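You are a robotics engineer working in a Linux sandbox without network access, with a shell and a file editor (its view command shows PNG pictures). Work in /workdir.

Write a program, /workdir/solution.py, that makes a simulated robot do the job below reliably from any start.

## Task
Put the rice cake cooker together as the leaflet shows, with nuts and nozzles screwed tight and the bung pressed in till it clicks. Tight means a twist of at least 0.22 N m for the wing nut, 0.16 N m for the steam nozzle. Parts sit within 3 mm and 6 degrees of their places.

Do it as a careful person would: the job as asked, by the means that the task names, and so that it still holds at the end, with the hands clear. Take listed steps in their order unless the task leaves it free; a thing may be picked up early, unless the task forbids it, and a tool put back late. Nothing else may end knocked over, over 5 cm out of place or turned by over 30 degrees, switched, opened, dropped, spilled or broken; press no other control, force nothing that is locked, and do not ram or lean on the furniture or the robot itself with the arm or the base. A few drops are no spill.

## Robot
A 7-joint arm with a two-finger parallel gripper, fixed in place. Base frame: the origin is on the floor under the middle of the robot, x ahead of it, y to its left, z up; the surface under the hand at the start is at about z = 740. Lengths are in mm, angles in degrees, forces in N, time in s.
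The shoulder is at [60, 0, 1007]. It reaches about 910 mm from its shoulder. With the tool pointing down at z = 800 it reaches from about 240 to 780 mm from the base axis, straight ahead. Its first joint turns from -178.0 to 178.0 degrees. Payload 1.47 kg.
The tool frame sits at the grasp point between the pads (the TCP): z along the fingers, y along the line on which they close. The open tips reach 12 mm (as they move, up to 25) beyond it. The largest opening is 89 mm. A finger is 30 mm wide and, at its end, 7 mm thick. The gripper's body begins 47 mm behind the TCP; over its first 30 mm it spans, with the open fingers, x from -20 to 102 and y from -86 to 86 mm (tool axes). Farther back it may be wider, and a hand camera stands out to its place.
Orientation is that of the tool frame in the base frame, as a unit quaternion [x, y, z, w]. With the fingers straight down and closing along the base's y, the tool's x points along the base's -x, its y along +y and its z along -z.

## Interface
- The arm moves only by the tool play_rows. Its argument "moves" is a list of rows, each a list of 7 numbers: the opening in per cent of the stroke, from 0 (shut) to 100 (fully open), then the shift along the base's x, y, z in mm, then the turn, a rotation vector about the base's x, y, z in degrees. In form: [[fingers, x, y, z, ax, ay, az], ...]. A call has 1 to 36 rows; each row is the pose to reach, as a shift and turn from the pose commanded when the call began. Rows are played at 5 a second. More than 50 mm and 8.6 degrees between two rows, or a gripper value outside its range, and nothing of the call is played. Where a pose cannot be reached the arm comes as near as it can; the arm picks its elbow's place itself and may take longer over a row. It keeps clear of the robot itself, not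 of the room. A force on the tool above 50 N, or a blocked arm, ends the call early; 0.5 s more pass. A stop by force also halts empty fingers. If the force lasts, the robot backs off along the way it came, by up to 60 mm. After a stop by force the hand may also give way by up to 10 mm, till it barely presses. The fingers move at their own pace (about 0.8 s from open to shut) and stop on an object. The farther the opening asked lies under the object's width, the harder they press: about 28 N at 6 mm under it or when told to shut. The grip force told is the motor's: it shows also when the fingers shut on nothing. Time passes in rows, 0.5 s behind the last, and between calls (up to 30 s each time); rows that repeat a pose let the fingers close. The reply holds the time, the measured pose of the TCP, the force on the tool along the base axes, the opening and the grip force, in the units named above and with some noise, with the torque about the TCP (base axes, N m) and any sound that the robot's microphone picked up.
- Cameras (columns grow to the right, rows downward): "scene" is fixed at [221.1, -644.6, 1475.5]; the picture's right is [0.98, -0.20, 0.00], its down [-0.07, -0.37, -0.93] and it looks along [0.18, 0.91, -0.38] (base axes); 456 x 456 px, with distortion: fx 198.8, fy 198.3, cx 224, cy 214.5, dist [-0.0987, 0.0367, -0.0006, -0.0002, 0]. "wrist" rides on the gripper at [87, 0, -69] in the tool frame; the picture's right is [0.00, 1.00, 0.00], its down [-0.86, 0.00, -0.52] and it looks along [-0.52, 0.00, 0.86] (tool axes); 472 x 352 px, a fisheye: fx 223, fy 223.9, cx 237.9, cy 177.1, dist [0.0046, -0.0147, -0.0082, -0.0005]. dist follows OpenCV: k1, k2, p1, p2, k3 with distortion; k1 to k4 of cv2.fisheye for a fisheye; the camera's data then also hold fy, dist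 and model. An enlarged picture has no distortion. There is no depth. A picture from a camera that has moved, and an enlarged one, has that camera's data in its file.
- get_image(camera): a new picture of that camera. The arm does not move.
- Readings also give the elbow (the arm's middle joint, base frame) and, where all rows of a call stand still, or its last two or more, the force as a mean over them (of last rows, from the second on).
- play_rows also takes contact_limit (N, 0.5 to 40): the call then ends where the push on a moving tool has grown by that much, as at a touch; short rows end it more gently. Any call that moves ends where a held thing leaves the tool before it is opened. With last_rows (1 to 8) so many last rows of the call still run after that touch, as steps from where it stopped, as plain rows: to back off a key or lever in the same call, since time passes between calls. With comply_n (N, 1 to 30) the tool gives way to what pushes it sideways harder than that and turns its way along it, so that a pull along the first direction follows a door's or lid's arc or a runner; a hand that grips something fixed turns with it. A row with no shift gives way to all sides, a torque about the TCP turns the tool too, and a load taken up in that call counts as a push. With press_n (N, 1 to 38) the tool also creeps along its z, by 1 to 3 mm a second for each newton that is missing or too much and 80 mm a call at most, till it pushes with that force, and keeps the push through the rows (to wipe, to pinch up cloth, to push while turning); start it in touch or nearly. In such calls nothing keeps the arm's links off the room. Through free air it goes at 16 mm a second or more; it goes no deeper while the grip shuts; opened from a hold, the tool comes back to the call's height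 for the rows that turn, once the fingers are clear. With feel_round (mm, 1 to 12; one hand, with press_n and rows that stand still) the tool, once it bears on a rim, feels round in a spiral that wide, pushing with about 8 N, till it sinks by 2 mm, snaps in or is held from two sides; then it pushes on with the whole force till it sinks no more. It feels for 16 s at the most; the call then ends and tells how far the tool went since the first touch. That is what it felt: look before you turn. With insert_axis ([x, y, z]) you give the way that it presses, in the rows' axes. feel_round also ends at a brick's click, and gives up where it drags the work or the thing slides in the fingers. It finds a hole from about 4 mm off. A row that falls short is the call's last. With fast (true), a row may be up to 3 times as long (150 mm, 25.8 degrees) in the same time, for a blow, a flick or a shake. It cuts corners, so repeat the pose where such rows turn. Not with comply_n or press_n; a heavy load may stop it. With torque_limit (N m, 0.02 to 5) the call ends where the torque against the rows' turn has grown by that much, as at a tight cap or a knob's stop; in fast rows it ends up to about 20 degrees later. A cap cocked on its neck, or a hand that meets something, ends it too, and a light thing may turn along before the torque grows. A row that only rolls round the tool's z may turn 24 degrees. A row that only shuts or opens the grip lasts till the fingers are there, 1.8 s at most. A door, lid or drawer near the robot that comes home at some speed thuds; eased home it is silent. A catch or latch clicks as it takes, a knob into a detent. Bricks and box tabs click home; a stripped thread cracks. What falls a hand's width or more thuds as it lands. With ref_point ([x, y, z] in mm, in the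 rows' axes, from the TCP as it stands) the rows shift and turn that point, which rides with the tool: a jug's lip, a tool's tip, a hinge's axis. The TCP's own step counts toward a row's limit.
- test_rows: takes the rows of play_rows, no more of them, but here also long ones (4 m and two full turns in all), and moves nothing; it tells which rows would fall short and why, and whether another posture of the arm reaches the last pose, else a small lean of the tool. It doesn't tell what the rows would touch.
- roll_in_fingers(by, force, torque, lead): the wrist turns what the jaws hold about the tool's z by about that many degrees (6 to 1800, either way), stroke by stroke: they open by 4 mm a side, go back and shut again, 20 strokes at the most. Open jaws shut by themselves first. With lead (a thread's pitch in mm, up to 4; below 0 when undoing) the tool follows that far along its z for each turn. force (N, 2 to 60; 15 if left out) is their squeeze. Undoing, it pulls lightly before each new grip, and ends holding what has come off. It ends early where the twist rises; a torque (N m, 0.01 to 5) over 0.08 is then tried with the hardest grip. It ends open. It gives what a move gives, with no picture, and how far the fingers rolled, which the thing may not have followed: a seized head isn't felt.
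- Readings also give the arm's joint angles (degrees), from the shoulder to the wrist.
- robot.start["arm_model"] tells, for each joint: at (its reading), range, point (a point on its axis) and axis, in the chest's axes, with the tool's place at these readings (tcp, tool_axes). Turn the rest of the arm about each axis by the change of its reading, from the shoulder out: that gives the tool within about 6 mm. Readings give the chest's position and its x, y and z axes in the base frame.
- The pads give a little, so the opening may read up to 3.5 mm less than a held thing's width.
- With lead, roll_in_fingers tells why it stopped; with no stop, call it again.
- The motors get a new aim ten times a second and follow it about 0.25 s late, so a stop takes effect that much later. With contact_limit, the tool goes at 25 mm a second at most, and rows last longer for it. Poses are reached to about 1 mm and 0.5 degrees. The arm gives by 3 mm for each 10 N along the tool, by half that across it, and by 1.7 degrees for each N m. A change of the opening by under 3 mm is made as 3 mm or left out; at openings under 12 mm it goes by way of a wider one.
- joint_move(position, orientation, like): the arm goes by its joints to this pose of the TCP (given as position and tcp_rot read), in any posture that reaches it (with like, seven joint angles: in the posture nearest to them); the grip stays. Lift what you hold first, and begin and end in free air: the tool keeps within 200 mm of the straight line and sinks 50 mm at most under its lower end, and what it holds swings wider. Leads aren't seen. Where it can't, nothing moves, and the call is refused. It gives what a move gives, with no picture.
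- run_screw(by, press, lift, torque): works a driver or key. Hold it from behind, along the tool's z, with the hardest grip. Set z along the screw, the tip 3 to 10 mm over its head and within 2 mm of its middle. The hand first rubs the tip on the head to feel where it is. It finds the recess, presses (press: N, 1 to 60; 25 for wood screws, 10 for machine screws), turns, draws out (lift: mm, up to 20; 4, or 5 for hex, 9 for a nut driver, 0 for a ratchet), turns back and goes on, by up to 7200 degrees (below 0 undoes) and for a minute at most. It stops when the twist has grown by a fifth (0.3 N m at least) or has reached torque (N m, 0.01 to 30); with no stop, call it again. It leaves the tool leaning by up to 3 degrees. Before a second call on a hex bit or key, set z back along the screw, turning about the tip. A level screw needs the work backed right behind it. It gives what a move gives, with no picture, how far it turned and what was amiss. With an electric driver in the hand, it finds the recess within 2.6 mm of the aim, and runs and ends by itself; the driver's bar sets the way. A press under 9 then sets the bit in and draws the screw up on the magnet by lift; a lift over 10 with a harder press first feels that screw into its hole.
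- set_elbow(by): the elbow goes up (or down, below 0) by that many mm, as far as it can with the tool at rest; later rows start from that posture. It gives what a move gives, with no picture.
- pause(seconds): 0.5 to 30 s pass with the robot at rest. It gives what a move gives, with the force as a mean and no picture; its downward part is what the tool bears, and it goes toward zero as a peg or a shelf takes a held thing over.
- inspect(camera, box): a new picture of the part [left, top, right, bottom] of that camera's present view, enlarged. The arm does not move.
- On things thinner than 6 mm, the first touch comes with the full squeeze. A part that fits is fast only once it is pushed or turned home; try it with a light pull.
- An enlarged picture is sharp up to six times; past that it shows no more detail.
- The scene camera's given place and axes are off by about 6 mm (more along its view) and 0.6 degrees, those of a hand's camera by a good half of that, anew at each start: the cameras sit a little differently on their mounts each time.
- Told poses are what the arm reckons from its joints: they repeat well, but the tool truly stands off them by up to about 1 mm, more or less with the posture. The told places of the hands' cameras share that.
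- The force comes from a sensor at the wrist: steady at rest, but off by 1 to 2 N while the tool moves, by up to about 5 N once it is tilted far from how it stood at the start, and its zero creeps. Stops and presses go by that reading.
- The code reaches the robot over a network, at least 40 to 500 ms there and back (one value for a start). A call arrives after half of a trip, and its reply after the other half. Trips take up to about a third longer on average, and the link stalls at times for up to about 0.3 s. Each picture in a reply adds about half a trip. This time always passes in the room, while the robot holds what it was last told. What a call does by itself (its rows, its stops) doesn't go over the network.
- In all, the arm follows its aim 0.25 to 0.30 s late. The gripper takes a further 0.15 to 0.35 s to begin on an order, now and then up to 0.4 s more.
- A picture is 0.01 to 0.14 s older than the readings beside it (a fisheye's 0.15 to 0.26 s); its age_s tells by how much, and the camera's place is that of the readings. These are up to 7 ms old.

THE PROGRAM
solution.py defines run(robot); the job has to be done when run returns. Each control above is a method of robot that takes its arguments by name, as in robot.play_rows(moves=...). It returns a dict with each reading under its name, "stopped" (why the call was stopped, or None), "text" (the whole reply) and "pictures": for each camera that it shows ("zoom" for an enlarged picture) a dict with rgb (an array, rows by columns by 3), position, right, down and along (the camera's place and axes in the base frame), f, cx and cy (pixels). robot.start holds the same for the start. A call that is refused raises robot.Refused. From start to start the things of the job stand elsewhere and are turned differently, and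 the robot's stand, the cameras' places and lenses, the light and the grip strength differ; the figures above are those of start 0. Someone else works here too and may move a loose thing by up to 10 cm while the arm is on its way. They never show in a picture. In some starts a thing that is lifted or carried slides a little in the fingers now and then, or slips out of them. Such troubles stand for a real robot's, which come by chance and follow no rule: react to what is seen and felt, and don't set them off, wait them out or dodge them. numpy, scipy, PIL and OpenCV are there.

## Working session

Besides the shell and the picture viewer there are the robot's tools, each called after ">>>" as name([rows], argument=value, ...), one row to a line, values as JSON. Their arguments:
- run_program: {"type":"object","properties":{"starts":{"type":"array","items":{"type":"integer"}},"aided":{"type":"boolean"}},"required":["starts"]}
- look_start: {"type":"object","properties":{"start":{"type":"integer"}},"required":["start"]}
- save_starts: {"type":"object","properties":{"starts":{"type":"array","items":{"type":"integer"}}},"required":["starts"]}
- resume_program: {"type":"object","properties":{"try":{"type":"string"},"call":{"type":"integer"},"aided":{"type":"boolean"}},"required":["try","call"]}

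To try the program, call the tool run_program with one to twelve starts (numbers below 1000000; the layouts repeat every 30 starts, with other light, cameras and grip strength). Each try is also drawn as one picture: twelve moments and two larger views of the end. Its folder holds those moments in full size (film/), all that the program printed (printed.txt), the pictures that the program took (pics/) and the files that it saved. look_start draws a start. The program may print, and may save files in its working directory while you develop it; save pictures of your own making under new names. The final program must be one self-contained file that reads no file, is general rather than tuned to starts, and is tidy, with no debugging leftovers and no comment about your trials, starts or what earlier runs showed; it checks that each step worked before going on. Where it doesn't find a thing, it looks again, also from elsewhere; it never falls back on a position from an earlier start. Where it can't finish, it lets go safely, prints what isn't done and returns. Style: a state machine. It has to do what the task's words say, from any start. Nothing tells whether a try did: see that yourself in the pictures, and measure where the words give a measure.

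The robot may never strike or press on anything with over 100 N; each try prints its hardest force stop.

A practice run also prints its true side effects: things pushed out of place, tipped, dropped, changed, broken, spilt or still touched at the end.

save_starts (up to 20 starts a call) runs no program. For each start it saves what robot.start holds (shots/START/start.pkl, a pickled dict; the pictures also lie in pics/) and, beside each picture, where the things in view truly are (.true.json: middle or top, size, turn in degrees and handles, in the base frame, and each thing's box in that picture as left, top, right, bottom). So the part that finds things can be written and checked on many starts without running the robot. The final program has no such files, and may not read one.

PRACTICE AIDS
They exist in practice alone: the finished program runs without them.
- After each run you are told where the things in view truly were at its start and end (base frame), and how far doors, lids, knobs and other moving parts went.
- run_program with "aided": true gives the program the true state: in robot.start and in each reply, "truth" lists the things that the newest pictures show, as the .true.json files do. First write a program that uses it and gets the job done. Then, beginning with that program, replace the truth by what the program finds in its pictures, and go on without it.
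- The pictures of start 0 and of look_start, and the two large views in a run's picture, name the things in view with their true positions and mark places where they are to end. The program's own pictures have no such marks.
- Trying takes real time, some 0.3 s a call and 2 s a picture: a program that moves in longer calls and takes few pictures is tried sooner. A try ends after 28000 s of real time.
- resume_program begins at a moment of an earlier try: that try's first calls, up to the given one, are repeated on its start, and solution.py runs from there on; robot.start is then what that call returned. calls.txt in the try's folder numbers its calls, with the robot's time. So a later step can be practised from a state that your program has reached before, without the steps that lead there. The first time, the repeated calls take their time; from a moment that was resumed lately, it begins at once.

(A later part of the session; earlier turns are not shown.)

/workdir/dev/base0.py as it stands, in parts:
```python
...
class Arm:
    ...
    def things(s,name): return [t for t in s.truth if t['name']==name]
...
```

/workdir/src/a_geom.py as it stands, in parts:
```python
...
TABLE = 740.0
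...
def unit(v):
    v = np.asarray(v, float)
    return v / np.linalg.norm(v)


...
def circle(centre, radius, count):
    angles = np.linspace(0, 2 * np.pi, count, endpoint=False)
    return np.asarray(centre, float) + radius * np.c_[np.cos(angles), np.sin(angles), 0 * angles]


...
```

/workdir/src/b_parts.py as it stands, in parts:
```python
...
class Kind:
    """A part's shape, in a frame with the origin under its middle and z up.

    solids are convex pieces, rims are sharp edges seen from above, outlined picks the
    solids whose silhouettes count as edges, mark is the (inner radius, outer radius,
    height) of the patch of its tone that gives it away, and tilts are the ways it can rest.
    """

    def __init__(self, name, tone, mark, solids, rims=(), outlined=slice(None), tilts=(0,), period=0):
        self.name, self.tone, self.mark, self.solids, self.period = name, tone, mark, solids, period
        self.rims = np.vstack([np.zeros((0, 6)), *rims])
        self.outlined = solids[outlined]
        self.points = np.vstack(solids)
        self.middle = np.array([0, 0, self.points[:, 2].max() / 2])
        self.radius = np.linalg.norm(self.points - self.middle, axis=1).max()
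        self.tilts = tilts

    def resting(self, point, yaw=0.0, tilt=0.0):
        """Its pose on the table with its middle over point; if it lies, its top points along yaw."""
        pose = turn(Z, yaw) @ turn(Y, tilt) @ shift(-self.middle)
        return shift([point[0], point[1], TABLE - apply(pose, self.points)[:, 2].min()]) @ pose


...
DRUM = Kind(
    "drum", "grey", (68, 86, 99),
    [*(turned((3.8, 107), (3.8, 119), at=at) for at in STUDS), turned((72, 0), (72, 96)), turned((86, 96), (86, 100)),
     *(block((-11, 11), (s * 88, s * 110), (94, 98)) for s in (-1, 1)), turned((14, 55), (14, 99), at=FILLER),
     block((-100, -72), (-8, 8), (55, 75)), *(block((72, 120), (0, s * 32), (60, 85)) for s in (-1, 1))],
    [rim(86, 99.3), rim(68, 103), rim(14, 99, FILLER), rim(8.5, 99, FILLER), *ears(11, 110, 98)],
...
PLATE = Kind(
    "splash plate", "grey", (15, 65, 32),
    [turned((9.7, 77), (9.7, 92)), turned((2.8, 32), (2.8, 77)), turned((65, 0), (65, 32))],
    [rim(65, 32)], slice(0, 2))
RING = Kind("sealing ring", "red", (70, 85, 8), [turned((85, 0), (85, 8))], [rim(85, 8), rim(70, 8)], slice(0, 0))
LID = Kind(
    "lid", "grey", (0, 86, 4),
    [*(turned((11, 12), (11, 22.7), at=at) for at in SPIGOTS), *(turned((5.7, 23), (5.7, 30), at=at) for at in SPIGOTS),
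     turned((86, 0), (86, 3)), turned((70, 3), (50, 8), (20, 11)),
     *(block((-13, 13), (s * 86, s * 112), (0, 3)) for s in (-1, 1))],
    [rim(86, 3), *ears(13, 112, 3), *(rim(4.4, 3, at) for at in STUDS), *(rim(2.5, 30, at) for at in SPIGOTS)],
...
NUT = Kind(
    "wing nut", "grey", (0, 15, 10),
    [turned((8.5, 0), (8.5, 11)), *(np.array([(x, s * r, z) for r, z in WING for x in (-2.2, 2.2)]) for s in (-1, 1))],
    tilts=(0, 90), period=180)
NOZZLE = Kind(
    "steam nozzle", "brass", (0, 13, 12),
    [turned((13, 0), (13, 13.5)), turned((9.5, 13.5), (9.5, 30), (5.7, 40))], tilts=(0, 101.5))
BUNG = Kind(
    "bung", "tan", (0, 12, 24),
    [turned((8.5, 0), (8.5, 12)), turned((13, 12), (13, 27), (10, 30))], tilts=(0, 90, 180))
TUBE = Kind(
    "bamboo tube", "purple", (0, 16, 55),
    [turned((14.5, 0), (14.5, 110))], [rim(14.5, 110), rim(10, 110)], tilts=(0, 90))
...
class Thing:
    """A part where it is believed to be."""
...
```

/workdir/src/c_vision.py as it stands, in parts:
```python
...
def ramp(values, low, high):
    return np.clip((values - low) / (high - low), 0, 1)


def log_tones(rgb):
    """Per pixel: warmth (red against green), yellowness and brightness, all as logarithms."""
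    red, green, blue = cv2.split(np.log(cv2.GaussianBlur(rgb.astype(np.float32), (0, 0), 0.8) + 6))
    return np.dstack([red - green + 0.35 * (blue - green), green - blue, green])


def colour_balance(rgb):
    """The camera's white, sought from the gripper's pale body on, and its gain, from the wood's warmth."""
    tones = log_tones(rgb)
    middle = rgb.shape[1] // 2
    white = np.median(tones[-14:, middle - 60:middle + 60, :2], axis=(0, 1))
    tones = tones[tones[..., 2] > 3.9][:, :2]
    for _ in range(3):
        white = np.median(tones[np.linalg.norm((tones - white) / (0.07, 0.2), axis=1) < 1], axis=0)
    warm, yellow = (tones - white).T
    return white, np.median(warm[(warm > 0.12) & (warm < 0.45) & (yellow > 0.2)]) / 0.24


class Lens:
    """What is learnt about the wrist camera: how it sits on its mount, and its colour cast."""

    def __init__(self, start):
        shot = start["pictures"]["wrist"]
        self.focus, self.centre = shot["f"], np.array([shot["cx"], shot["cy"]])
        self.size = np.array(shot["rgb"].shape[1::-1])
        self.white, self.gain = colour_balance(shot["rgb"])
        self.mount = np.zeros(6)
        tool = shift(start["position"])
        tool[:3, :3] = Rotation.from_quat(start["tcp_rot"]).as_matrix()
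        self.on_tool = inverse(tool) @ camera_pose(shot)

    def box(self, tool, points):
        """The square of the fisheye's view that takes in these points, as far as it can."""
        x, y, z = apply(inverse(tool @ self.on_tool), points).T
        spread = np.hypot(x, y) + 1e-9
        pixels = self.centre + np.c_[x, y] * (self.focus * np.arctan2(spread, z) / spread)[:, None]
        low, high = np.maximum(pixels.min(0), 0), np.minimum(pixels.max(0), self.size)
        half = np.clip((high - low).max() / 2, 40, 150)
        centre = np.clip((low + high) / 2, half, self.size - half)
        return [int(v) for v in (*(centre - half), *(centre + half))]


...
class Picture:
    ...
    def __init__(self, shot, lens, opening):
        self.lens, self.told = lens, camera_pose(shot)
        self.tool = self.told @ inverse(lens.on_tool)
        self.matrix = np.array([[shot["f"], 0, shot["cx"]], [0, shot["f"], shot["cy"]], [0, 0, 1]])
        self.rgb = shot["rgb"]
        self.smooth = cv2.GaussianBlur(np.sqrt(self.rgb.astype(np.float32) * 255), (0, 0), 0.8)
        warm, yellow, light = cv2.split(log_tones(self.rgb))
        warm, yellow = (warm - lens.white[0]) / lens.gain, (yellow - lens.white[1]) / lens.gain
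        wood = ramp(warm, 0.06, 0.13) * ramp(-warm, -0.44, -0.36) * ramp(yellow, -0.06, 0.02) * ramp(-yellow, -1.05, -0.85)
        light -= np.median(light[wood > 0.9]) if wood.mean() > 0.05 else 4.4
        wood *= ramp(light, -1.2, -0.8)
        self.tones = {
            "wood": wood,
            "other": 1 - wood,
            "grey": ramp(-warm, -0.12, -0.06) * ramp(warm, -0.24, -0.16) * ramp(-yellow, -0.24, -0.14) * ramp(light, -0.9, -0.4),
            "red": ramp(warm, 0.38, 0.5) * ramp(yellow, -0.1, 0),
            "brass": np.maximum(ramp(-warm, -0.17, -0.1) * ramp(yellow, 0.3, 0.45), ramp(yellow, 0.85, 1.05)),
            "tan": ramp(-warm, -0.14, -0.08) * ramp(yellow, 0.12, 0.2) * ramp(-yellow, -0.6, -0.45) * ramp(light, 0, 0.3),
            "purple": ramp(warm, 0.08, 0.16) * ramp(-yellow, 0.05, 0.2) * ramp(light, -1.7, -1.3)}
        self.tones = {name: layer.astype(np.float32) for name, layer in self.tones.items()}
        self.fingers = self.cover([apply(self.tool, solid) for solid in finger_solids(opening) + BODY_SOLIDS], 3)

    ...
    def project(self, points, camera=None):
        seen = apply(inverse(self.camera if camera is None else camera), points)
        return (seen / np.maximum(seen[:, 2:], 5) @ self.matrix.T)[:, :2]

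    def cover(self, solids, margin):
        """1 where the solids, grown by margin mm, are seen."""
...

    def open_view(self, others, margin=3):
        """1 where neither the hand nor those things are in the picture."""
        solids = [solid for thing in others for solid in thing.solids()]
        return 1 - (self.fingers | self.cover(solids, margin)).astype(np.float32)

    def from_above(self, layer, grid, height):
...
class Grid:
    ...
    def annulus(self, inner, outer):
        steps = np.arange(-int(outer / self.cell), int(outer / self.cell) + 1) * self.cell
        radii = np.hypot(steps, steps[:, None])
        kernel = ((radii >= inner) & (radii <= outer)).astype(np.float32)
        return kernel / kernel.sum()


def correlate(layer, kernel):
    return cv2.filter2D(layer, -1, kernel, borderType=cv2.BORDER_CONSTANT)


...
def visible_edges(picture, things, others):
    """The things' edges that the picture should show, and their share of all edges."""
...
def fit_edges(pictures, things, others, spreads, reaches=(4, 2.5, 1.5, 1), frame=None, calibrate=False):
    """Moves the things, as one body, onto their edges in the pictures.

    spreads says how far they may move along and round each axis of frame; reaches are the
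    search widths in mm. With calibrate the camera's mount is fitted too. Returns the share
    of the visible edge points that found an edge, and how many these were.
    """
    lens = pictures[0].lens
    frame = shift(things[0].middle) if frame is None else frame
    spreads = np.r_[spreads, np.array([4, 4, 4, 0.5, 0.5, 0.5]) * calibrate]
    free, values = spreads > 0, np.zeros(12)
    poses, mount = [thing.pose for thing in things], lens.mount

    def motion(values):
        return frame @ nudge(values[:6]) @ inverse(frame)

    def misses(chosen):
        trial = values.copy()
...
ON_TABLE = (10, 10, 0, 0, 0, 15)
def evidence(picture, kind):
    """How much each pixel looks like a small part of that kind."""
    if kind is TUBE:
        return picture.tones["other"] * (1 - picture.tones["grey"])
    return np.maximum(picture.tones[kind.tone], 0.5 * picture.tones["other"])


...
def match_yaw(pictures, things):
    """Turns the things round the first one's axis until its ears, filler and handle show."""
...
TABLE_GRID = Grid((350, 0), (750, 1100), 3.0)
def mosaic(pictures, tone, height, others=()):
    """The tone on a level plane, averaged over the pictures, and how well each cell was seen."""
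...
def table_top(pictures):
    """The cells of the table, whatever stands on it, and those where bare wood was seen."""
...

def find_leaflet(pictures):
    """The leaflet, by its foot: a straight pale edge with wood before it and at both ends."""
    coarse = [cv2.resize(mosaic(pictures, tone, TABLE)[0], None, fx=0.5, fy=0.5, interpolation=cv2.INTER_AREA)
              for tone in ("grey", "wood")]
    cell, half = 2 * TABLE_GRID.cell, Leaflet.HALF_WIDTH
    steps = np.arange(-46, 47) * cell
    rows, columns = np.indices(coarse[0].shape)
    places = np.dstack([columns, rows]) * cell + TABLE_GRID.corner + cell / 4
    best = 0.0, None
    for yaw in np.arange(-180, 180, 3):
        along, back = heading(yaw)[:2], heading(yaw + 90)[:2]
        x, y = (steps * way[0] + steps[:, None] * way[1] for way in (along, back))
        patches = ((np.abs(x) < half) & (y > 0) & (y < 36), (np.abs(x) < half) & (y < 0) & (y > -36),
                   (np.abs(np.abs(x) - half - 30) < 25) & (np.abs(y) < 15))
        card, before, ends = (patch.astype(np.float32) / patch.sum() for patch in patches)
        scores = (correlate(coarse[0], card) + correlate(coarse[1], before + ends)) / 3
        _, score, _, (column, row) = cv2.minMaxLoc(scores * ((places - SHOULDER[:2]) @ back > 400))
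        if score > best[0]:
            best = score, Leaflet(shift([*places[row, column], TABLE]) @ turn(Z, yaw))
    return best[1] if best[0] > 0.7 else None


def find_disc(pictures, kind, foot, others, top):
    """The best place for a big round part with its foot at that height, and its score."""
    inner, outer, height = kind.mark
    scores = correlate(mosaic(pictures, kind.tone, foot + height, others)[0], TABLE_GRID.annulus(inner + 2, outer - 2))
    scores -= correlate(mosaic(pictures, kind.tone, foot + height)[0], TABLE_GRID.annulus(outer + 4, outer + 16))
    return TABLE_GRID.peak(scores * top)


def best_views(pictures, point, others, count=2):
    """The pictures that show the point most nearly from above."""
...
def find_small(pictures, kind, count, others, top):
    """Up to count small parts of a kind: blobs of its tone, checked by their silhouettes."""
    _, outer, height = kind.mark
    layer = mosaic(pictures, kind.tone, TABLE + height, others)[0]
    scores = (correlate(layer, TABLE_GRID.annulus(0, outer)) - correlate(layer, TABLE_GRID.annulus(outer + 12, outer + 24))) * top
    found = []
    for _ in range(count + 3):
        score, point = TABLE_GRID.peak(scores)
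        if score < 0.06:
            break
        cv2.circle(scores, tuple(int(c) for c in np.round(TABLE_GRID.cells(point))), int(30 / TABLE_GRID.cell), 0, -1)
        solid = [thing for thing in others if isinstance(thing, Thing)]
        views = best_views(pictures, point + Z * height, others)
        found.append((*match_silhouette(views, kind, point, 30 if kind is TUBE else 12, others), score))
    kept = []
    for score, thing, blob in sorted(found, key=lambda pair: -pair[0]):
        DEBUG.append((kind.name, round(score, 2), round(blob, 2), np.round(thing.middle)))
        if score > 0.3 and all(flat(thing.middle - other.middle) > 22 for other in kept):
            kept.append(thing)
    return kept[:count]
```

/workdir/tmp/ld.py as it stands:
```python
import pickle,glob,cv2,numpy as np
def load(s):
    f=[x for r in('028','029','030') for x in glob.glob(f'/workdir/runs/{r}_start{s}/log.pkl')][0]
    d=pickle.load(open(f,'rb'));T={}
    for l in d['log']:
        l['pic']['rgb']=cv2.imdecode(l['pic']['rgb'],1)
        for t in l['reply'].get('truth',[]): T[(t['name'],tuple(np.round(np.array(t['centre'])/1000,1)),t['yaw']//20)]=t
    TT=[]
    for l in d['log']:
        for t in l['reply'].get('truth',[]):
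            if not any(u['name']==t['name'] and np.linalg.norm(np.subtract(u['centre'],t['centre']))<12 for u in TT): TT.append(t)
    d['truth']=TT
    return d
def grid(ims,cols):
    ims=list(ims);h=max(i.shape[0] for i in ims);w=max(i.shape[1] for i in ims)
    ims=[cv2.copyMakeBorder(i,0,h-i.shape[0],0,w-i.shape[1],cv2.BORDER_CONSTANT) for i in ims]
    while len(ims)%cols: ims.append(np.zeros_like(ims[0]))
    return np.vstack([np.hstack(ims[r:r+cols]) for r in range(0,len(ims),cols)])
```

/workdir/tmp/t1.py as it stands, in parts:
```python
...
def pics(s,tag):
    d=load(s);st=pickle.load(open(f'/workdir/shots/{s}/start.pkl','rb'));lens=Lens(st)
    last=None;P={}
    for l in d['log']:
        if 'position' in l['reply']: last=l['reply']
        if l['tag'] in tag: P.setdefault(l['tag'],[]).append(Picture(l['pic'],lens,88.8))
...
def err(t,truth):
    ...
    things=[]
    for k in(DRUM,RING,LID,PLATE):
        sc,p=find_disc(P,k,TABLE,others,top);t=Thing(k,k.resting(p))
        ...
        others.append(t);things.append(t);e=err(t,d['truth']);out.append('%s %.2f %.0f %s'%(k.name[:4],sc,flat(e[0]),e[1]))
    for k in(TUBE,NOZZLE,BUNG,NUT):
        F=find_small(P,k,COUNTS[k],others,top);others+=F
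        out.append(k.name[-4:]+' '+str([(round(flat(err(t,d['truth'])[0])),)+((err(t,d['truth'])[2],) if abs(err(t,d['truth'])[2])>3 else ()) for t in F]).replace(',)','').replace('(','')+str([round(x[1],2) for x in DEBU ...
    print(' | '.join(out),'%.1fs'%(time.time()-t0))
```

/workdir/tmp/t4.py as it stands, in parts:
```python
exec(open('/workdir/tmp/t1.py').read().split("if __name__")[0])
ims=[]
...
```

```bash
cd /workdir; python - <<'E'
s=open('src/c_vision.py').read()
a=s.index('def colour_balance');b=s.index('class Lens')
s=s[:a]+'''def white_point(rgb):
    """The warmth and yellowness that this camera gives to grey things."""
    tones = log_tones(rgb)
    tones, white = tones[tones[..., 2] > 4.2][:, :2], np.array([0.01, 0.07])
    for width in (0.13, 0.07, 0.07):
        white = np.median(tones[(np.abs(tones - white) < (width, 0.22)).all(axis=1)], axis=0)
    return white


'''+s[b:]
s=s.replace("self.white, self.gain = colour_balance(","self.white = white_point(")
s=s.replace("(warm - lens.white[0]) / lens.gain, (yellow - lens.white[1]) / lens.gain","warm - lens.white[0], yellow - lens.white[1]")
s=s.replace(" * ramp(warm, -0.24, -0.16) * ramp(-yellow, -0.24, -0.14)"," * ramp(-yellow, -0.24, -0.14)")
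s=s.replace("best[0] > 0.7 else None","best[0] > 0.78 else None")
s=s.replace('''    inner, outer, height = kind.mark
    scores = correlate(mosaic(pictures, kind.tone, foot''','''    tone, inner, outer, height = kind.marks[0]
    scores = correlate(mosaic(pictures, tone, foot''').replace("mosaic(pictures, kind.tone, foot + height)","mosaic(pictures, tone, foot + height)")
s=s.replace('''    _, outer, height = kind.mark
    layer = mosaic(pictures, kind.tone, TABLE + height, others)[0]
    scores = (correlate(layer, TABLE_GRID.annulus(0, outer)) - correlate(layer, TABLE_GRID.annulus(outer + 12, outer + 24))) * top
    found = []
''','''    scores, found = 0, []
    for tone, inner, outer, height in kind.marks:
        layer = mosaic(pictures, tone, TABLE + height, others)[0]
        blob = correlate(layer, TABLE_GRID.annulus(inner, outer)) - correlate(layer, TABLE_GRID.annulus(outer + 12, outer + 24))
        scores = scores + blob.clip(0) * top
''').replace("        solid = [thing for thing in others if isinstance(thing, Thing)]\n","").replace("point + Z * height, others)\n        found","point + kind.middle, others)\n        found")
s=s.replace("picture.tones[kind.tone]","picture.tones[kind.marks[0][0]]")
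s=s.replace('''    def open_view(self, others, margin=3):
        """1 where neither the hand nor those things are in the picture."""
        solids = [solid for thing in others for solid in thing.solids()]
        return 1 - (self.fingers | self.cover(solids, margin)).astype(np.float32)
''','''    def open_view(self, others, margin=3):
        """1 where neither the hand nor those things are in the picture."""
        solids = [solid for thing in others for solid in thing.solids()]
        return 1 - (self.fingers | self.cover(solids, margin)).astype(np.float32)
''')
s=s.replace('''def find_leaflet''','''class Floor:
    """All that lies beyond the table's edges, as strips level with the table."""

    def __init__(self, top):
        cells = cv2.approxPolyDP(cv2.convexHull(cv2.findNonZero(top)), 1, True)[:, 0]
        corners = np.c_[cells * TABLE_GRID.cell + TABLE_GRID.corner, np.full(len(cells), TABLE)]
        self.strips = []
        for a, b in zip(corners, np.roll(corners, -1, axis=0)):
            out = np.cross(unit(b - a), Z)
            out *= np.sign(out @ (a - corners.mean(0)))
            self.strips.append(np.array([p + out * d for p in np.linspace(a, b, 25) for d in (2, 60, 120)]))

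    def solids(self):
        return self.strips


def find_leaflet''')
open('src/c_vision.py','w').write(s)
s=open('src/b_parts.py').read()
import re
s=re.sub(r'"(grey|red|brass|tan|purple)", \((\d+), (\d+), (\d+)\)',r'[("\1", \2, \3, \4)]',s)
s=s.replace('[("purple", 0, 16, 55)]','[("purple", 0, 16, 55), ("tan", 8, 16, 110)]')
s=s.replace("name, tone, mark, solids, rims","name, marks, solids, rims").replace("self.name, self.tone, self.mark, self.solids, self.period = name, tone, mark, solids, period","self.name, self.marks, self.solids, self.period = name, marks, solids, period")
s=s.replace('''mark is the (inner radius, outer radius,
    height) of the patch of its tone that gives it away, and tilts are the ways it can rest.''','''marks are the round patches (tone, inner radius,
    outer radius, height) that give it away, tilts are the ways it can rest, and period is
    the turn after which it looks the same (0 for a round part).''')
open('src/b_parts.py','w').write(s)
s=open('tmp/t1.py').read().replace("(DRUM,RING,LID,PLATE)","(DRUM,RING,PLATE,LID)").replace("    for k in(TUBE,NOZZLE,BUNG,NUT):\n","    for k in(TUBE,NOZZLE,BUNG,NUT):\n        if k is NOZZLE: others.append(Floor(top))\n")
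open('tmp/t1.py','w').write(s)
E
python tmp/t1.py $(seq 0 2 19) > tmp/o1 & python tmp/t1.py $(seq 1 2 19) > tmp/o2; wait; sort -n tmp/o1 tmp/o2 | sed 's/ None//g'
```

```text
0: leaflet [ 3. -5.] -1 | drum 0.89 5 -1.0 | seal 0.96 2 | spla 0.97 3 | lid 0.87 4 0.0 | tube [1, 1, 1][0.64, 0.56, 0.54, 0.42, 0.28, 0.18] | zzle [3, 1, 6][0.8, 0.8, 0.76, 0.45, 0.41, 0.31] | bung [2][0.81] |  nut [4, 4][0.73, 0.64, 0.42, 0.37, 0.32] 10.2s
1: leaflet [ 1. -2.] -1 | drum 0.87 1 -1.0 | seal 0.97 4 | spla 0.97 3 | lid 0.88 4 -1.0 | tube [3, 2, 1][0.64, 0.58, 0.55, 0.31, 0.02, 0.01] | zzle [1, 1, 1][0.74, 0.66, 0.66, 0.39, 0.36, 0.35] | bung [2][0.83, 0.07, 0.04, 0.02] |  nut [0, 1][0.79, 0.77, 0.36, 0.2, 0.0] 10.8s
2: leaflet [ 5. -4.] 1 | drum 0.86 2 1.0 | seal 0.96 4 | spla 0.95 4 | lid 0.86 4 -1.0 | tube [3, 1, 2][0.55, 0.51, 0.51, 0.18, 0.17, 0.1] | zzle [5, 4, 6][0.78, 0.69, 0.58, 0.43, 0.41, 0.31] | bung [3][0.67] |  nut [4, 2][0.64, 0.61, 0.5, 0.5, 0.49] 11.1s
3: leaflet [-2.  4.] 1 | drum 0.73 3 1.0 | seal 0.71 6 | spla 0.88 1 | lid 0.81 1 0.0 | tube [7, 6, 6][0.66, 0.66, 0.65, 0.62, 0.57, 0.18] | zzle [8, 9, 6][0.81, 0.78, 0.66, 0.46, 0.4, 0.25] | bung [6, 180)][0.67] |  nut [8, 9][0.76, 0.72, 0.54, 0.47, 0.45] 10.0s
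4: leaflet [ 3. -1.] -2 | drum 0.83 6 1.0 | seal 0.92 5 | spla 0.95 5 | lid 0.86 4 -1.0 | tube [1, 4, 6][0.7, 0.66, 0.61, 0.28, 0.1, 0.06] | zzle [5, 5, 3][0.75, 0.75, 0.75, 0.37] | bung [4][0.86] |  nut [6, 4][0.7, 0.68, 0.37, 0.36, 0.25] 9.4s
5: leaflet [ 8. -3.] -2 | drum 0.88 7 1.0 | seal 0.96 8 | spla 0.95 7 | lid 0.87 6 0.0 | tube [6, 6, 5][0.69, 0.58, 0.55, 0.29, 0.17, 0.17] | zzle [10, 7, 6][0.79, 0.68, 0.65, 0.39, 0.34] | bung [7][0.7] |  nut [6, 9][0.7, 0.66] 9.8s
6: leaflet [-5.  0.] 0 | drum 0.87 4 0.0 | seal 0.97 5 | spla 0.95 5 | lid 0.87 3 0.0 | tube [5, 2, 4][0.52, 0.5, 0.49, 0.48, 0.19, 0.18] | zzle [6, 7, 3][0.78, 0.75, 0.65, 0.27] | bung [5][0.63, 0.19, 0.15] |  nut [4, 3][0.76, 0.63, 0.35, 0.07] 11.0s
7: leaflet [-1.  3.] 1 | drum 0.89 2 0.0 | seal 0.77 4 | spla 0.99 4 | lid 0.89 3 0.0 | tube [5, 5, 2][0.73, 0.67, 0.59, 0.39, 0.21, 0.02] | zzle [3, 2, 2][0.75, 0.75, 0.69, 0.42, 0.32] | bung [1, 180)][0.79] |  nut [2, 1][0.72, 0.66, 0.18, 0.1, 0.09] 9.3s
8: leaflet [6. 0.] 0 | drum 0.89 0 1.0 | seal 0.97 1 | spla 0.96 2 | lid 0.87 1 1.0 | tube [4, 3, 3][0.69, 0.59, 0.55, 0.32, 0.25, 0.03] | zzle [2, 3, 2][0.82, 0.74, 0.7, 0.49, 0.31] | bung [1][0.77] |  nut [1, 2][0.75, 0.68] 9.4s
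9: leaflet True | drum 0.88 4 -1.0 | seal 0.96 4 | spla 0.95 4 | lid 0.86 3 0.0 | tube [4, 4, 5][0.64, 0.64, 0.62, 0.24, 0.1, 0.09] | zzle [3, 3, 3][0.83, 0.74, 0.7, 0.53, 0.44, 0.38] | bung [4][0.76] |  nut [4, 4][0.73, 0.67] 11.0s
10: leaflet [8. 6.] 2 | drum 0.89 4 0.0 | seal 0.91 4 | spla 0.93 6 | lid 0.88 5 0.0 | tube [6, 5, 5][0.65, 0.64, 0.62, 0.3, 0.2, 0.1] | zzle [4, 4, 6][0.76, 0.71, 0.66, 0.42, 0.39, 0.38] | bung [6][0.72, 0.12, 0.1, 0.04] |  nut [5, 5][0.72, 0.7, 0.49, 0.48, 0.32] 11.7s
11: leaflet [ 0. -7.] 2 | drum 0.90 5 -1.0 | seal 0.97 4 | spla 0.95 6 | lid 0.88 5 1.0 | tube [7, 8, 4][0.7, 0.64, 0.63, 0.18, 0.1, 0.01] | zzle [5, 6, 2][0.79, 0.76, 0.73, 0.44, 0.35] | bung [4][0.71] |  nut [4, 4][0.74, 0.74, 0.49, 0.46, 0.42] 10.8s
12: leaflet [ 5. -3.] -1 | drum 0.88 1 0.0 | seal 0.99 2 | spla 0.97 2 | lid 0.88 0 1.0 | tube [4, 4, 4][0.68, 0.67, 0.57, 0.29, 0.2, 0.02] | zzle [3, 2, 2][0.72, 0.72, 0.71, 0.41, 0.39, 0.33] | bung [2][0.79] |  nut [2, 1][0.76, 0.71, 0.39, 0.32] 10.9s
13: leaflet [1. 2.] 1 | drum 0.89 1 -1.0 | seal 0.98 2 | spla 0.96 2 | lid 0.89 1 1.0 | tube [4, 2, 4][0.61, 0.56, 0.55, 0.18, 0.17, 0.11] | zzle [4, 2, 4][0.76, 0.75, 0.71, 0.4, 0.36] | bung [2][0.8, 0.1, 0.05, 0.04] |  nut [3, 2][0.72, 0.72, 0.19, 0.14, 0.08] 12.4s
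14: leaflet [-5. -1.] 0 | drum 0.85 4 -0.0 | seal 0.95 3 | spla 0.92 5 | lid 0.84 3 -0.0 | tube [1, 3, 2][0.68, 0.67, 0.63, 0.17, 0.17, 0.1] | zzle [2, 2, 4][0.76, 0.75, 0.65, 0.42, 0.4, 0.37] | bung [2][0.78] |  nut [4, 4][0.74, 0.73, 0.43, 0.39, 0.38] 11.7s
15: leaflet [ 1. -5.] -1 | drum 0.82 4 0.0 | seal 0.96 5 | spla 0.90 5 | lid 0.79 8 0.0 | tube [6, 13, 2][0.51, 0.48, 0.44, 0.25, 0.2, 0.12] | zzle [4, 9, 10][0.81, 0.66, 0.55, 0.42, 0.31, 0.19] | bung [6][0.53, 0.48, 0.22, 0.0] |  nut [10, -90), 7][0.6, 0.47, 0.3, 0.28, 0.27] 12.6s
16: leaflet [ 8. -3.] 1 | drum 0.88 2 1.0 | seal 0.95 3 | spla 0.95 4 | lid 0.86 2 0.0 | tube [1, 5, 2][0.68, 0.68, 0.58, 0.37, 0.24, 0.11] | zzle [1, 4, 2][0.75, 0.68, 0.66, 0.37, 0.35, 0.33] | bung [3][0.7] |  nut [2, 4][0.68, 0.65, 0.41, 0.2, 0.16] 10.9s
17: leaflet [4. 5.] -1 | drum 0.85 3 0.0 | seal 0.96 5 | spla 0.94 3 | lid 0.87 5 1.0 | tube [4, 5, 1][0.7, 0.69, 0.68, 0.29, 0.17, 0.17] | zzle [2, 1, 4][0.81, 0.79, 0.69, 0.43, 0.42, 0.38] | bung [3][0.75] |  nut [5, 2][0.71, 0.66, 0.45, 0.31, 0.3] 10.4s
18: leaflet [1. 4.] -2 | drum 0.88 3 179.0 | seal 0.95 5 | spla 0.95 6 | lid 0.88 3 0.0 | tube [1, 5, 3][0.68, 0.66, 0.63, 0.32, 0.23, 0.14] | zzle [5, 3, 2][0.81, 0.81, 0.73, 0.46, 0.43, 0.36] | bung [4][0.68] |  nut [5, 4][0.76, 0.75, 0.18] 10.1s
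19: leaflet [2. 6.] 1 | drum 0.89 4 -1.0 | seal 0.97 3 | spla 0.97 3 | lid 0.86 3 -1.0 | tube [6, 5, 3][0.6, 0.58, 0.55, 0.33, 0.23, 0.19] | zzle [2, 2, 5][0.79, 0.74, 0.73, 0.33] | bung [4][0.76, 0.15] |  nut [4, 4][0.73, 0.63, 0.44, 0.43, 0.33] 10.8s
```

```bash
cd /workdir; cat >> tmp/t1.py <<'E'
E
cat > tmp/t5.py <<'E'
exec(open('/workdir/tmp/t1.py').read().split("if __name__")[0])
def overlay(p,things,others=(),sc=1):
    im=cv2.resize(np.ascontiguousarray(p.rgb[:,:,::-1]),None,fx=sc,fy=sc,interpolation=cv2.INTER_CUBIC)
    e,_=visible_edges(p,things,list(others))
    for u in p.project(e[:,:3]): cv2.circle(im,(int(((u[0]+.5)*sc-.5)*16),int(((u[1]+.5)*sc-.5)*16)),14,(0,255,0),-1,cv2.LINE_AA,4)
    cv2.drawContours(im,[c*sc for c in cv2.findContours(p.fingers,cv2.RETR_LIST,cv2.CHAIN_APPROX_SIMPLE)[0]],-1,(255,0,255),1)
    return im
if __name__=='__main__':
  ims=[]
  for s in map(int,sys.argv[1:]):
    d,lens,PP=pics(s,('survey2','drum'));P=PP['survey2'];D=PP['drum']
    top,wood=table_top(P);sc,p=find_disc(P,DRUM,TABLE,[],top);t=Thing(DRUM,DRUM.resting(p))
    t0=time.time()
    match_yaw(D,[t])
    q1=fit_edges(D,[t],[],ON_TABLE,(10,6,4),calibrate=False)
    q=fit_edges(D,[t],[],ON_TABLE,(6,4,2.5,1.5,1),calibrate=True)
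    m1=lens.mount.copy();p1=t.pose.copy()
    singles=[]
    for p in D:
        u=Thing(DRUM,p1.copy());fit_edges([p],[u],[],ON_TABLE,(2,1));singles.append([*np.round((u.pose-p1)[:2,3],1),round(u.yaw-t.yaw,2)])
    print(s,len(D),np.round(q,2),np.round(m1,2),err(t,d['truth'])[:2],np.array(singles).tolist(),'%.1f'%(time.time()-t0))
    ims+=[overlay(p,[t]) for p in D[-3:]]
  cv2.imwrite('tmp/a.png',grid(ims[:8],4))
E
python tmp/t5.py $(seq 0 19)
```

```text
0 4 [8.400e-01 1.086e+03] [-0.71  1.17  0.71  0.35 -0.38 -0.12] (array([0. , 0.7, 0. ]), -0.3) [[-0.1, 0.0, -0.01], [0.1, -0.1, -0.03], [0.1, -0.0, 0.09], [-0.2, 0.1, -0.17]] 0.6
1 3 [  0.79 762.  ] [ 0.2   2.66 -2.97  0.42 -0.42  0.5 ] (array([-1.3,  0.6,  0. ]), -0.4) [[0.0, -0.1, -0.02], [0.1, 0.0, 0.06], [-0.1, 0.1, -0.02]] 0.4
2 4 [7.900e-01 1.004e+03] [-2.98 -0.82  3.94  0.48  0.08  0.32] (array([-0.3,  0.3,  0. ]), -0.3) [[0.3, 0.2, 0.01], [0.1, -0.1, -0.1], [-0.0, 0.2, 0.1], [-0.2, -0.1, -0.0]] 0.5
3 4 [7.40e-01 9.57e+02] [ 1.00e-02  2.29e+00 -1.15e+01 -3.20e-01  1.70e-01  2.90e-01] (array([-1. ,  0.6,  0. ]), -0.2) [[0.2, 0.1, -0.06], [0.2, -0.3, -0.02], [-0.0, 0.1, 0.1], [-0.2, 0.0, -0.03]] 0.5
4 3 [  0.82 795.  ] [-2.14  4.19 -0.93 -0.12 -0.    0.48] (array([-0.5, -0.2,  0. ]), 0.1) [[0.1, -0.3, 0.08], [0.1, 0.1, -0.13], [-0.1, 0.0, 0.05]] 0.5
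5 4 [2.90e-01 3.81e+02] [-3.01  3.17  0.13  0.58  0.53  3.54] (array([ 6.1, -2.7,  0. ]), -3.7) [[0.0, 0.0, 0.07], [-0.1, 0.7, 0.12], [-0.4, 0.0, -0.17], [-0.3, -1.0, -0.41]] 0.7
6 4 [7.e-01 9.e+02] [ 2.85 -0.14  1.97  0.69 -0.2   0.03] (array([0.7, 0.3, 0. ]), 0.8) [[-0.1, 0.2, -0.04], [0.0, -0.1, 0.01], [-0.0, -0.1, 0.09], [0.0, 0.0, 0.15]] 0.5
7 3 [  0.72 687.  ] [-1.6   0.96 -2.07  0.49  0.34 -0.34] (array([-1. ,  1.2,  0. ]), 0.1) [[-0.0, -0.1, 0.1], [0.1, -0.0, 0.03], [-0.0, 0.2, -0.23]] 0.4
8 4 [7.4e-01 9.4e+02] [-0.74  0.99  1.78  0.55  0.21 -0.24] (array([-0.2,  0.9,  0. ]), 0.5) [[-0.4, -0.0, -0.01], [0.3, -0.1, 0.05], [0.1, 0.0, 0.16], [-0.1, -0.0, -0.13]] 0.6
9 4 [7.40e-01 9.41e+02] [-2.48  1.52 -0.87  0.15  0.08 -0.32] (array([ 0.8, -0.1,  0. ]), 0.4) [[-0.0, 0.4, 0.14], [0.3, -0.3, -0.16], [-0.1, -0.1, 0.1], [-0.1, 0.0, -0.18]] 0.8
10 4 [6.60e-01 8.57e+02] [-1.12  3.19 -1.91 -0.04  0.33 -0.37] (array([0.5, 0.3, 0. ]), 0.1) [[-0.1, -0.1, 0.03], [-0.0, 0.1, -0.03], [0.1, 0.0, -0.04], [0.2, -0.2, 0.21]] 0.7
11 4 [7.80e-01 9.95e+02] [-0.65 -4.87 -1.25 -0.17 -0.04  0.05] (array([-0.3, -0.9,  0. ]), -0.3) [[0.1, 0.1, -0.03], [0.1, -0.1, -0.04], [0.0, 0.2, 0.03], [-0.5, 0.0, -0.08]] 0.7
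12 3 [  0.71 680.  ] [-1.28  0.75  2.98  0.12  0.52 -1.33] (array([0.3, 0.7, 0. ]), 1.3) [[0.1, -0.2, -0.01], [0.2, 0.1, -0.0], [-0.4, 0.5, -0.18]] 0.4
13 4 [7.50e-01 9.62e+02] [-2.53  2.47  0.54  0.3   0.17  0.01] (array([-0.4,  0.2,  0. ]), 0.2) [[0.2, 0.2, -0.04], [0.3, -0.4, -0.05], [-0.1, -0.0, 0.1], [-0.2, -0.0, -0.06]] 0.5
14 4 [6.9e-01 8.9e+02] [ 1.27  0.89 -5.08  0.01 -0.55  1.32] (array([ 0.4, -0.8,  0. ]), -1.2) [[0.3, -0.1, 0.05], [0.1, -0.1, -0.03], [-0.0, 0.5, 0.01], [-0.5, -0.3, -0.07]] 0.5
15 3 [  0.83 775.  ] [-5.19 -0.13 10.36 -0.02  0.05 -0.07] (array([0.1, 0.6, 0. ]), 0.0) [[0.1, -0.1, -0.01], [0.1, 0.1, 0.09], [-0.3, 0.0, -0.09]] 0.4
16 4 [7.70e-01 9.89e+02] [-0.31  2.85  4.07  0.48 -0.27  0.25] (array([0. , 0.7, 0. ]), 0.0) [[0.3, 0.2, 0.01], [0.0, -0.3, -0.06], [-0.1, 0.1, 0.08], [-0.2, -0.1, -0.11]] 0.5
17 4 [7.30e-01 9.44e+02] [-0.7   2.97 -2.14  0.25  0.41 -0.  ] (array([0.1, 0.1, 0. ]), 0.1) [[0.0, 0.2, -0.11], [0.3, -0.4, -0.03], [-0.1, -0.1, 0.05], [-0.1, 0.0, 0.07]] 0.5
18 3 [  0.78 757.  ] [ 0.78  3.24 -2.62  0.53  0.28  0.18] (array([0.4, 0.7, 0. ]), -0.1) [[0.1, -0.1, 0.01], [0.1, 0.0, 0.17], [-0.1, 0.0, -0.1]] 0.4
19 4 [7.50e-01 9.57e+02] [-1.19  2.33  2.25  0.32  0.34 -0.39] (array([0.1, 1.5, 0. ]), 0.0) [[0.4, 0.6, -0.01], [0.2, -0.4, -0.03], [-0.2, -0.0, 0.14], [-0.2, -0.1, -0.11]] 0.5
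```

View /workdir/tmp/a.png

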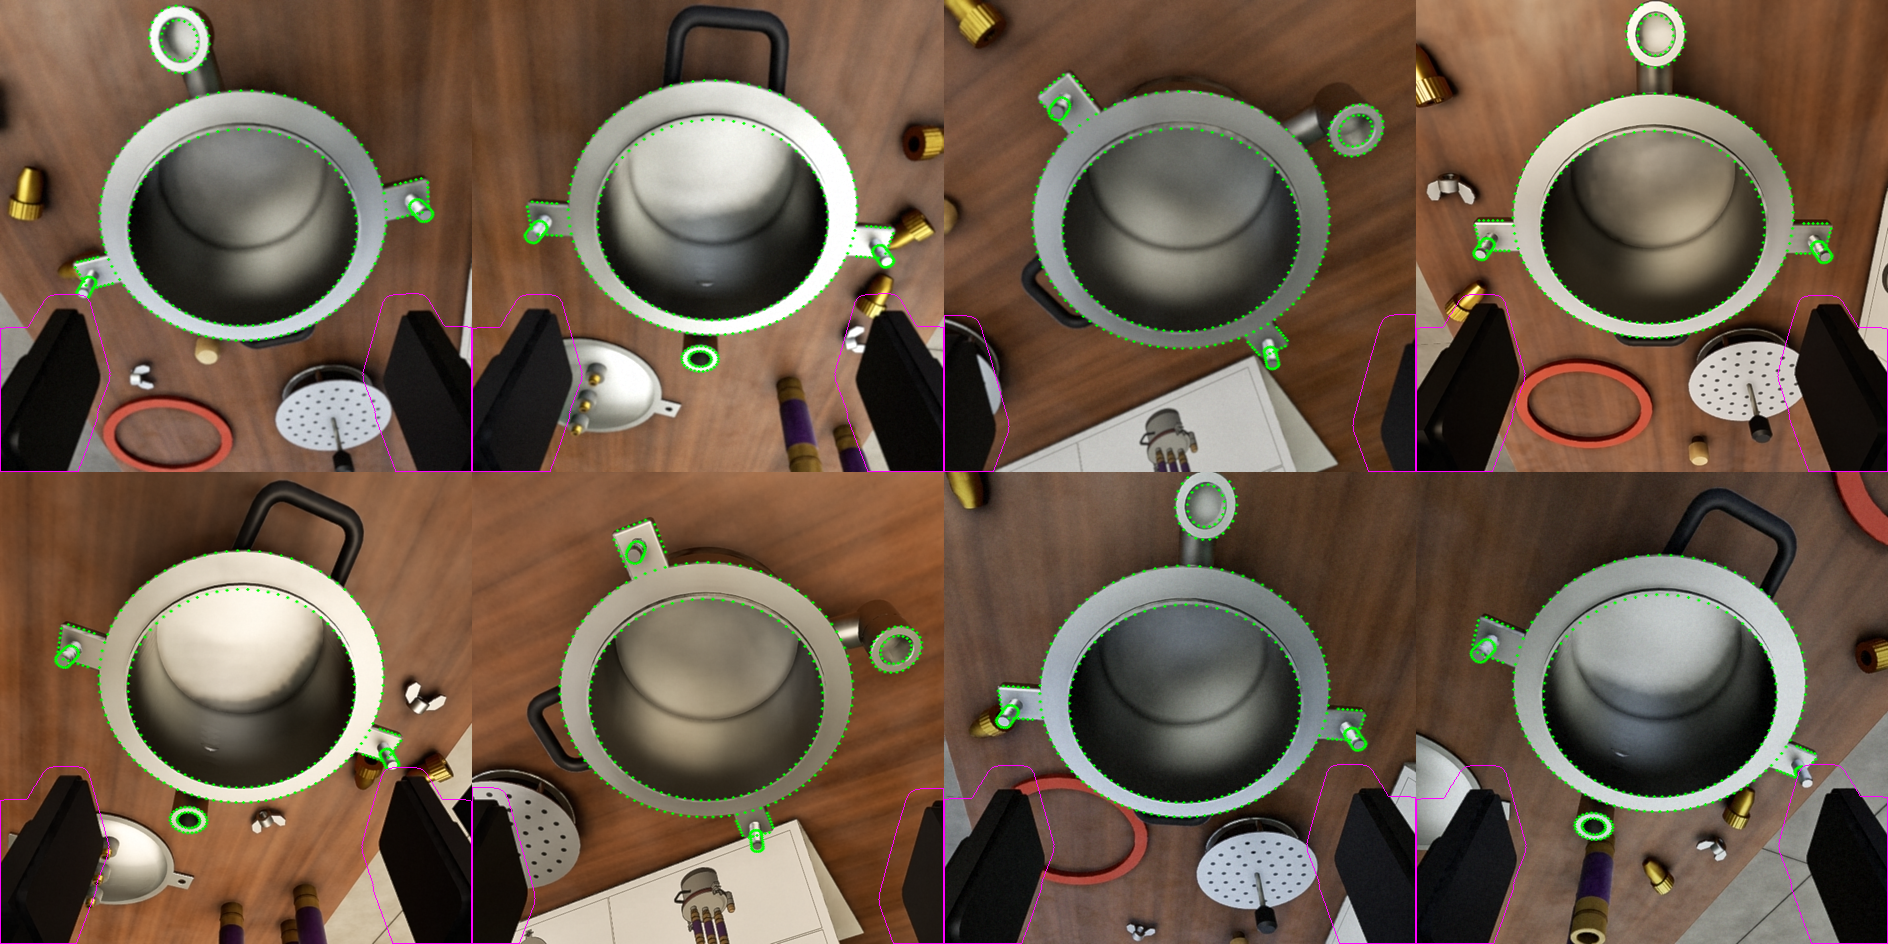

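```bash
cd /workdir; python - <<'E'
s=open('tmp/t5.py').read()
a=s.index("    match_yaw(D,[t])");b=s.index("    m1=lens")
s=s[:a]+'''    V=D+best_views(P,t.middle+Z*40,[],3)
    for rr in((14,9,6),(6,4,2.5,1.5,1)):
        match_yaw(D,[t]);q=fit_edges(V,[t],[],ON_TABLE,rr,calibrate=True)
'''+s[b:]
s=s.replace("if __name__","np.set_printoptions(suppress=True,linewidth=200)\nif __name__")
open('tmp/t5.py','w').write(s)
s=open('src/c_vision.py').read()
s=s.replace("np.array([4, 4, 4, 0.5, 0.5, 0.5])","np.array([4, 4, 8, 0.5, 0.5, 0.5])")
open('src/c_vision.py','w').write(s)
E
python tmp/t5.py $(seq 0 19)
```

```text
  File "/workdir/tmp/t5.py", line 1
    exec(open('/workdir/tmp/t1.py').read().split("np.set_printoptions(suppress=True,linewidth=200)
                                                 ^
SyntaxError: unterminated string literal (detected at line 1)
```

```bash
cd /workdir; python - <<'E'
s=open('tmp/t5.py').read()
s=s.replace('split("np.set_printoptions(suppress=True,linewidth=200)\nif __name__")','split("if __name__")')
open('tmp/t5.py','w').write(s)
E
python tmp/t5.py $(seq 0 19)
```

```text
0 4 [   0.7 1365. ] [-0.97 -0.63  1.09 -0.04 -0.32 -0.19] (array([0.1, 0.7, 0. ]), -0.2) [[-0.1, -0.1, 0.06], [-0.0, -0.0, 0.04], [0.0, -0.1, 0.22], [0.1, 0.1, -0.07]] 1.1
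1 3 [  0.71 908.  ] [-1.95  0.38 -2.38 -0.07  0.07 -0.03] (array([-1. ,  0.7,  0. ]), 0.3) [[-0.3, -0.2, -0.14], [-0.1, -0.0, 0.04], [0.0, 0.3, -0.03]] 0.6
2 4 [   0.73 1348.  ] [-2.82 -2.32  4.31  0.13  0.06  0.1 ] (array([-0.2,  0.4,  0. ]), -0.1) [[0.4, 0.2, 0.04], [-0.0, -0.1, -0.06], [-0.1, 0.1, 0.17], [-0.1, -0.1, -0.04]] 0.9
3 4 [   0.71 1343.  ] [  0.07   0.69 -11.23  -0.66   0.17   0.24] (array([-0.9,  0.7,  0. ]), -0.1) [[0.1, -0.1, -0.06], [0.1, -0.3, 0.04], [-0.0, 0.0, 0.08], [-0.1, 0.0, -0.02]] 1.0
4 3 [   0.76 1079.  ] [-2.23  4.24 -0.88 -0.12  0.04  0.14] (array([-0.4, -0.2,  0. ]), 0.5) [[0.0, -0.4, 0.16], [0.1, 0.1, -0.15], [-0.1, 0.1, 0.01]] 0.7
5 4 [   0.59 1072.  ] [-7.59  2.67  0.73  0.18 -0.04 -0.09] (array([-0.5,  0.6,  0. ]), 0.1) [[0.2, 0.3, -0.05], [0.3, -0.7, -0.02], [-0.3, -0.1, 0.18], [-0.1, -0.0, -0.01]] 0.9
6 4 [   0.64 1239.  ] [ 2.85 -2.06  2.73  0.28 -0.23  0.52] (array([1. , 0.3, 0. ]), 0.3) [[-0.1, -0.1, 0.01], [-0.4, 0.1, 0.0], [-0.2, -0.1, -0.22], [0.3, -0.0, 0.21]] 0.9
7 3 [  0.63 917.  ] [-1.69 -1.54 -0.89 -0.06  0.34  0.11] (array([-0.7,  0.9,  0. ]), -0.4) [[-0.4, 0.1, 0.18], [-0.2, 0.3, -0.07], [-0.3, 0.0, -0.12]] 0.7
8 4 [   0.67 1232.  ] [ 0.21 -1.94  2.42 -0.08  0.02  0.15] (array([0.1, 1. , 0. ]), 0.1) [[-0.2, -0.0, 0.0], [0.1, -0.0, 0.12], [-0.1, -0.2, 0.14], [0.0, -0.1, -0.23]] 0.9
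9 4 [   0.67 1227.  ] [-1.45 -0.63 -0.61 -0.32 -0.15  0.18] (array([1., 0., 0.]), -0.1) [[-0.1, 0.2, 0.17], [0.4, -0.3, -0.17], [-0.2, -0.4, -0.01], [0.1, -0.0, -0.18]] 0.8
10 4 [   0.62 1214.  ] [-0.29  1.86 -1.51 -0.34  0.14 -0.  ] (array([0.6, 0.4, 0. ]), -0.4) [[-0.1, -0.5, 0.07], [-0.1, 0.0, 0.02], [-0.1, -0.2, -0.05], [0.5, -0.4, 0.21]] 0.9
11 4 [   0.77 1245.  ] [-1.21 -5.45 -1.14 -0.3   0.09 -0.28] (array([-0.2, -0.9,  0. ]), 0.0) [[0.0, -0.1, -0.04], [0.0, -0.2, -0.02], [0.0, 0.1, 0.07], [-0.4, 0.1, -0.05]] 0.8
12 3 [  0.69 874.  ] [ 0.69 -0.11  3.45 -0.09  0.04 -0.07] (array([0.2, 0.7, 0. ]), -0.1) [[0.2, -0.3, 0.03], [0.0, 0.2, 0.0], [-0.5, -0.0, -0.12]] 0.6
13 4 [   0.7 1276. ] [-1.85 -0.01  1.09 -0.22  0.04  0.24] (array([-0.2,  0.3,  0. ]), 0.0) [[-0.1, -0.0, -0.0], [0.1, -0.2, -0.13], [-0.2, -0.2, 0.07], [0.0, -0.0, -0.06]] 0.8
14 4 [   0.64 1216.  ] [-0.03  1.01 -4.99  0.04 -0.23  0.22] (array([ 0.4, -0.6,  0. ]), 0.0) [[0.4, -0.3, -0.03], [-0.0, -0.4, 0.02], [0.1, 0.5, 0.03], [-0.7, -0.1, -0.12]] 0.8
15 3 [  0.72 852.  ] [-5.52 -0.51 10.49 -0.12  0.15 -0.47] (array([0.1, 0.6, 0. ]), 0.4) [[0.0, -0.2, 0.05], [0.1, 0.1, 0.14], [-0.2, 0.1, -0.06]] 0.6
16 4 [   0.75 1212.  ] [-0.34  1.64  4.18  0.21 -0.25 -0.24] (array([0.2, 0.7, 0. ]), 0.5) [[0.1, 0.1, 0.02], [-0.2, -0.4, -0.1], [-0.2, 0.2, 0.11], [-0.1, -0.0, -0.12]] 0.8
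17 4 [   0.68 1321.  ] [ 0.22  2.34 -1.99  0.1   0.21  0.31] (array([0.1, 0.2, 0. ]), -0.3) [[-0.0, 0.2, -0.02], [0.4, -0.4, -0.01], [-0.2, -0.2, 0.1], [0.1, -0.1, 0.14]] 0.8
18 3 [  0.73 901.  ] [ 0.66  1.31 -2.18  0.11  0.32 -0.13] (array([0.6, 0.7, 0. ]), 0.2) [[-0.2, -0.0, 0.04], [-0.0, 0.0, 0.21], [0.0, -0.0, -0.1]] 0.6
19 4 [   0.62 1172.  ] [-0.32  0.29  2.52 -0.16  0.16 -0.08] (array([0.3, 1.6, 0. ]), -0.4) [[0.2, 0.4, 0.06], [0.2, -0.4, 0.0], [-0.5, -0.2, 0.19], [0.1, -0.1, -0.09]] 0.9
```

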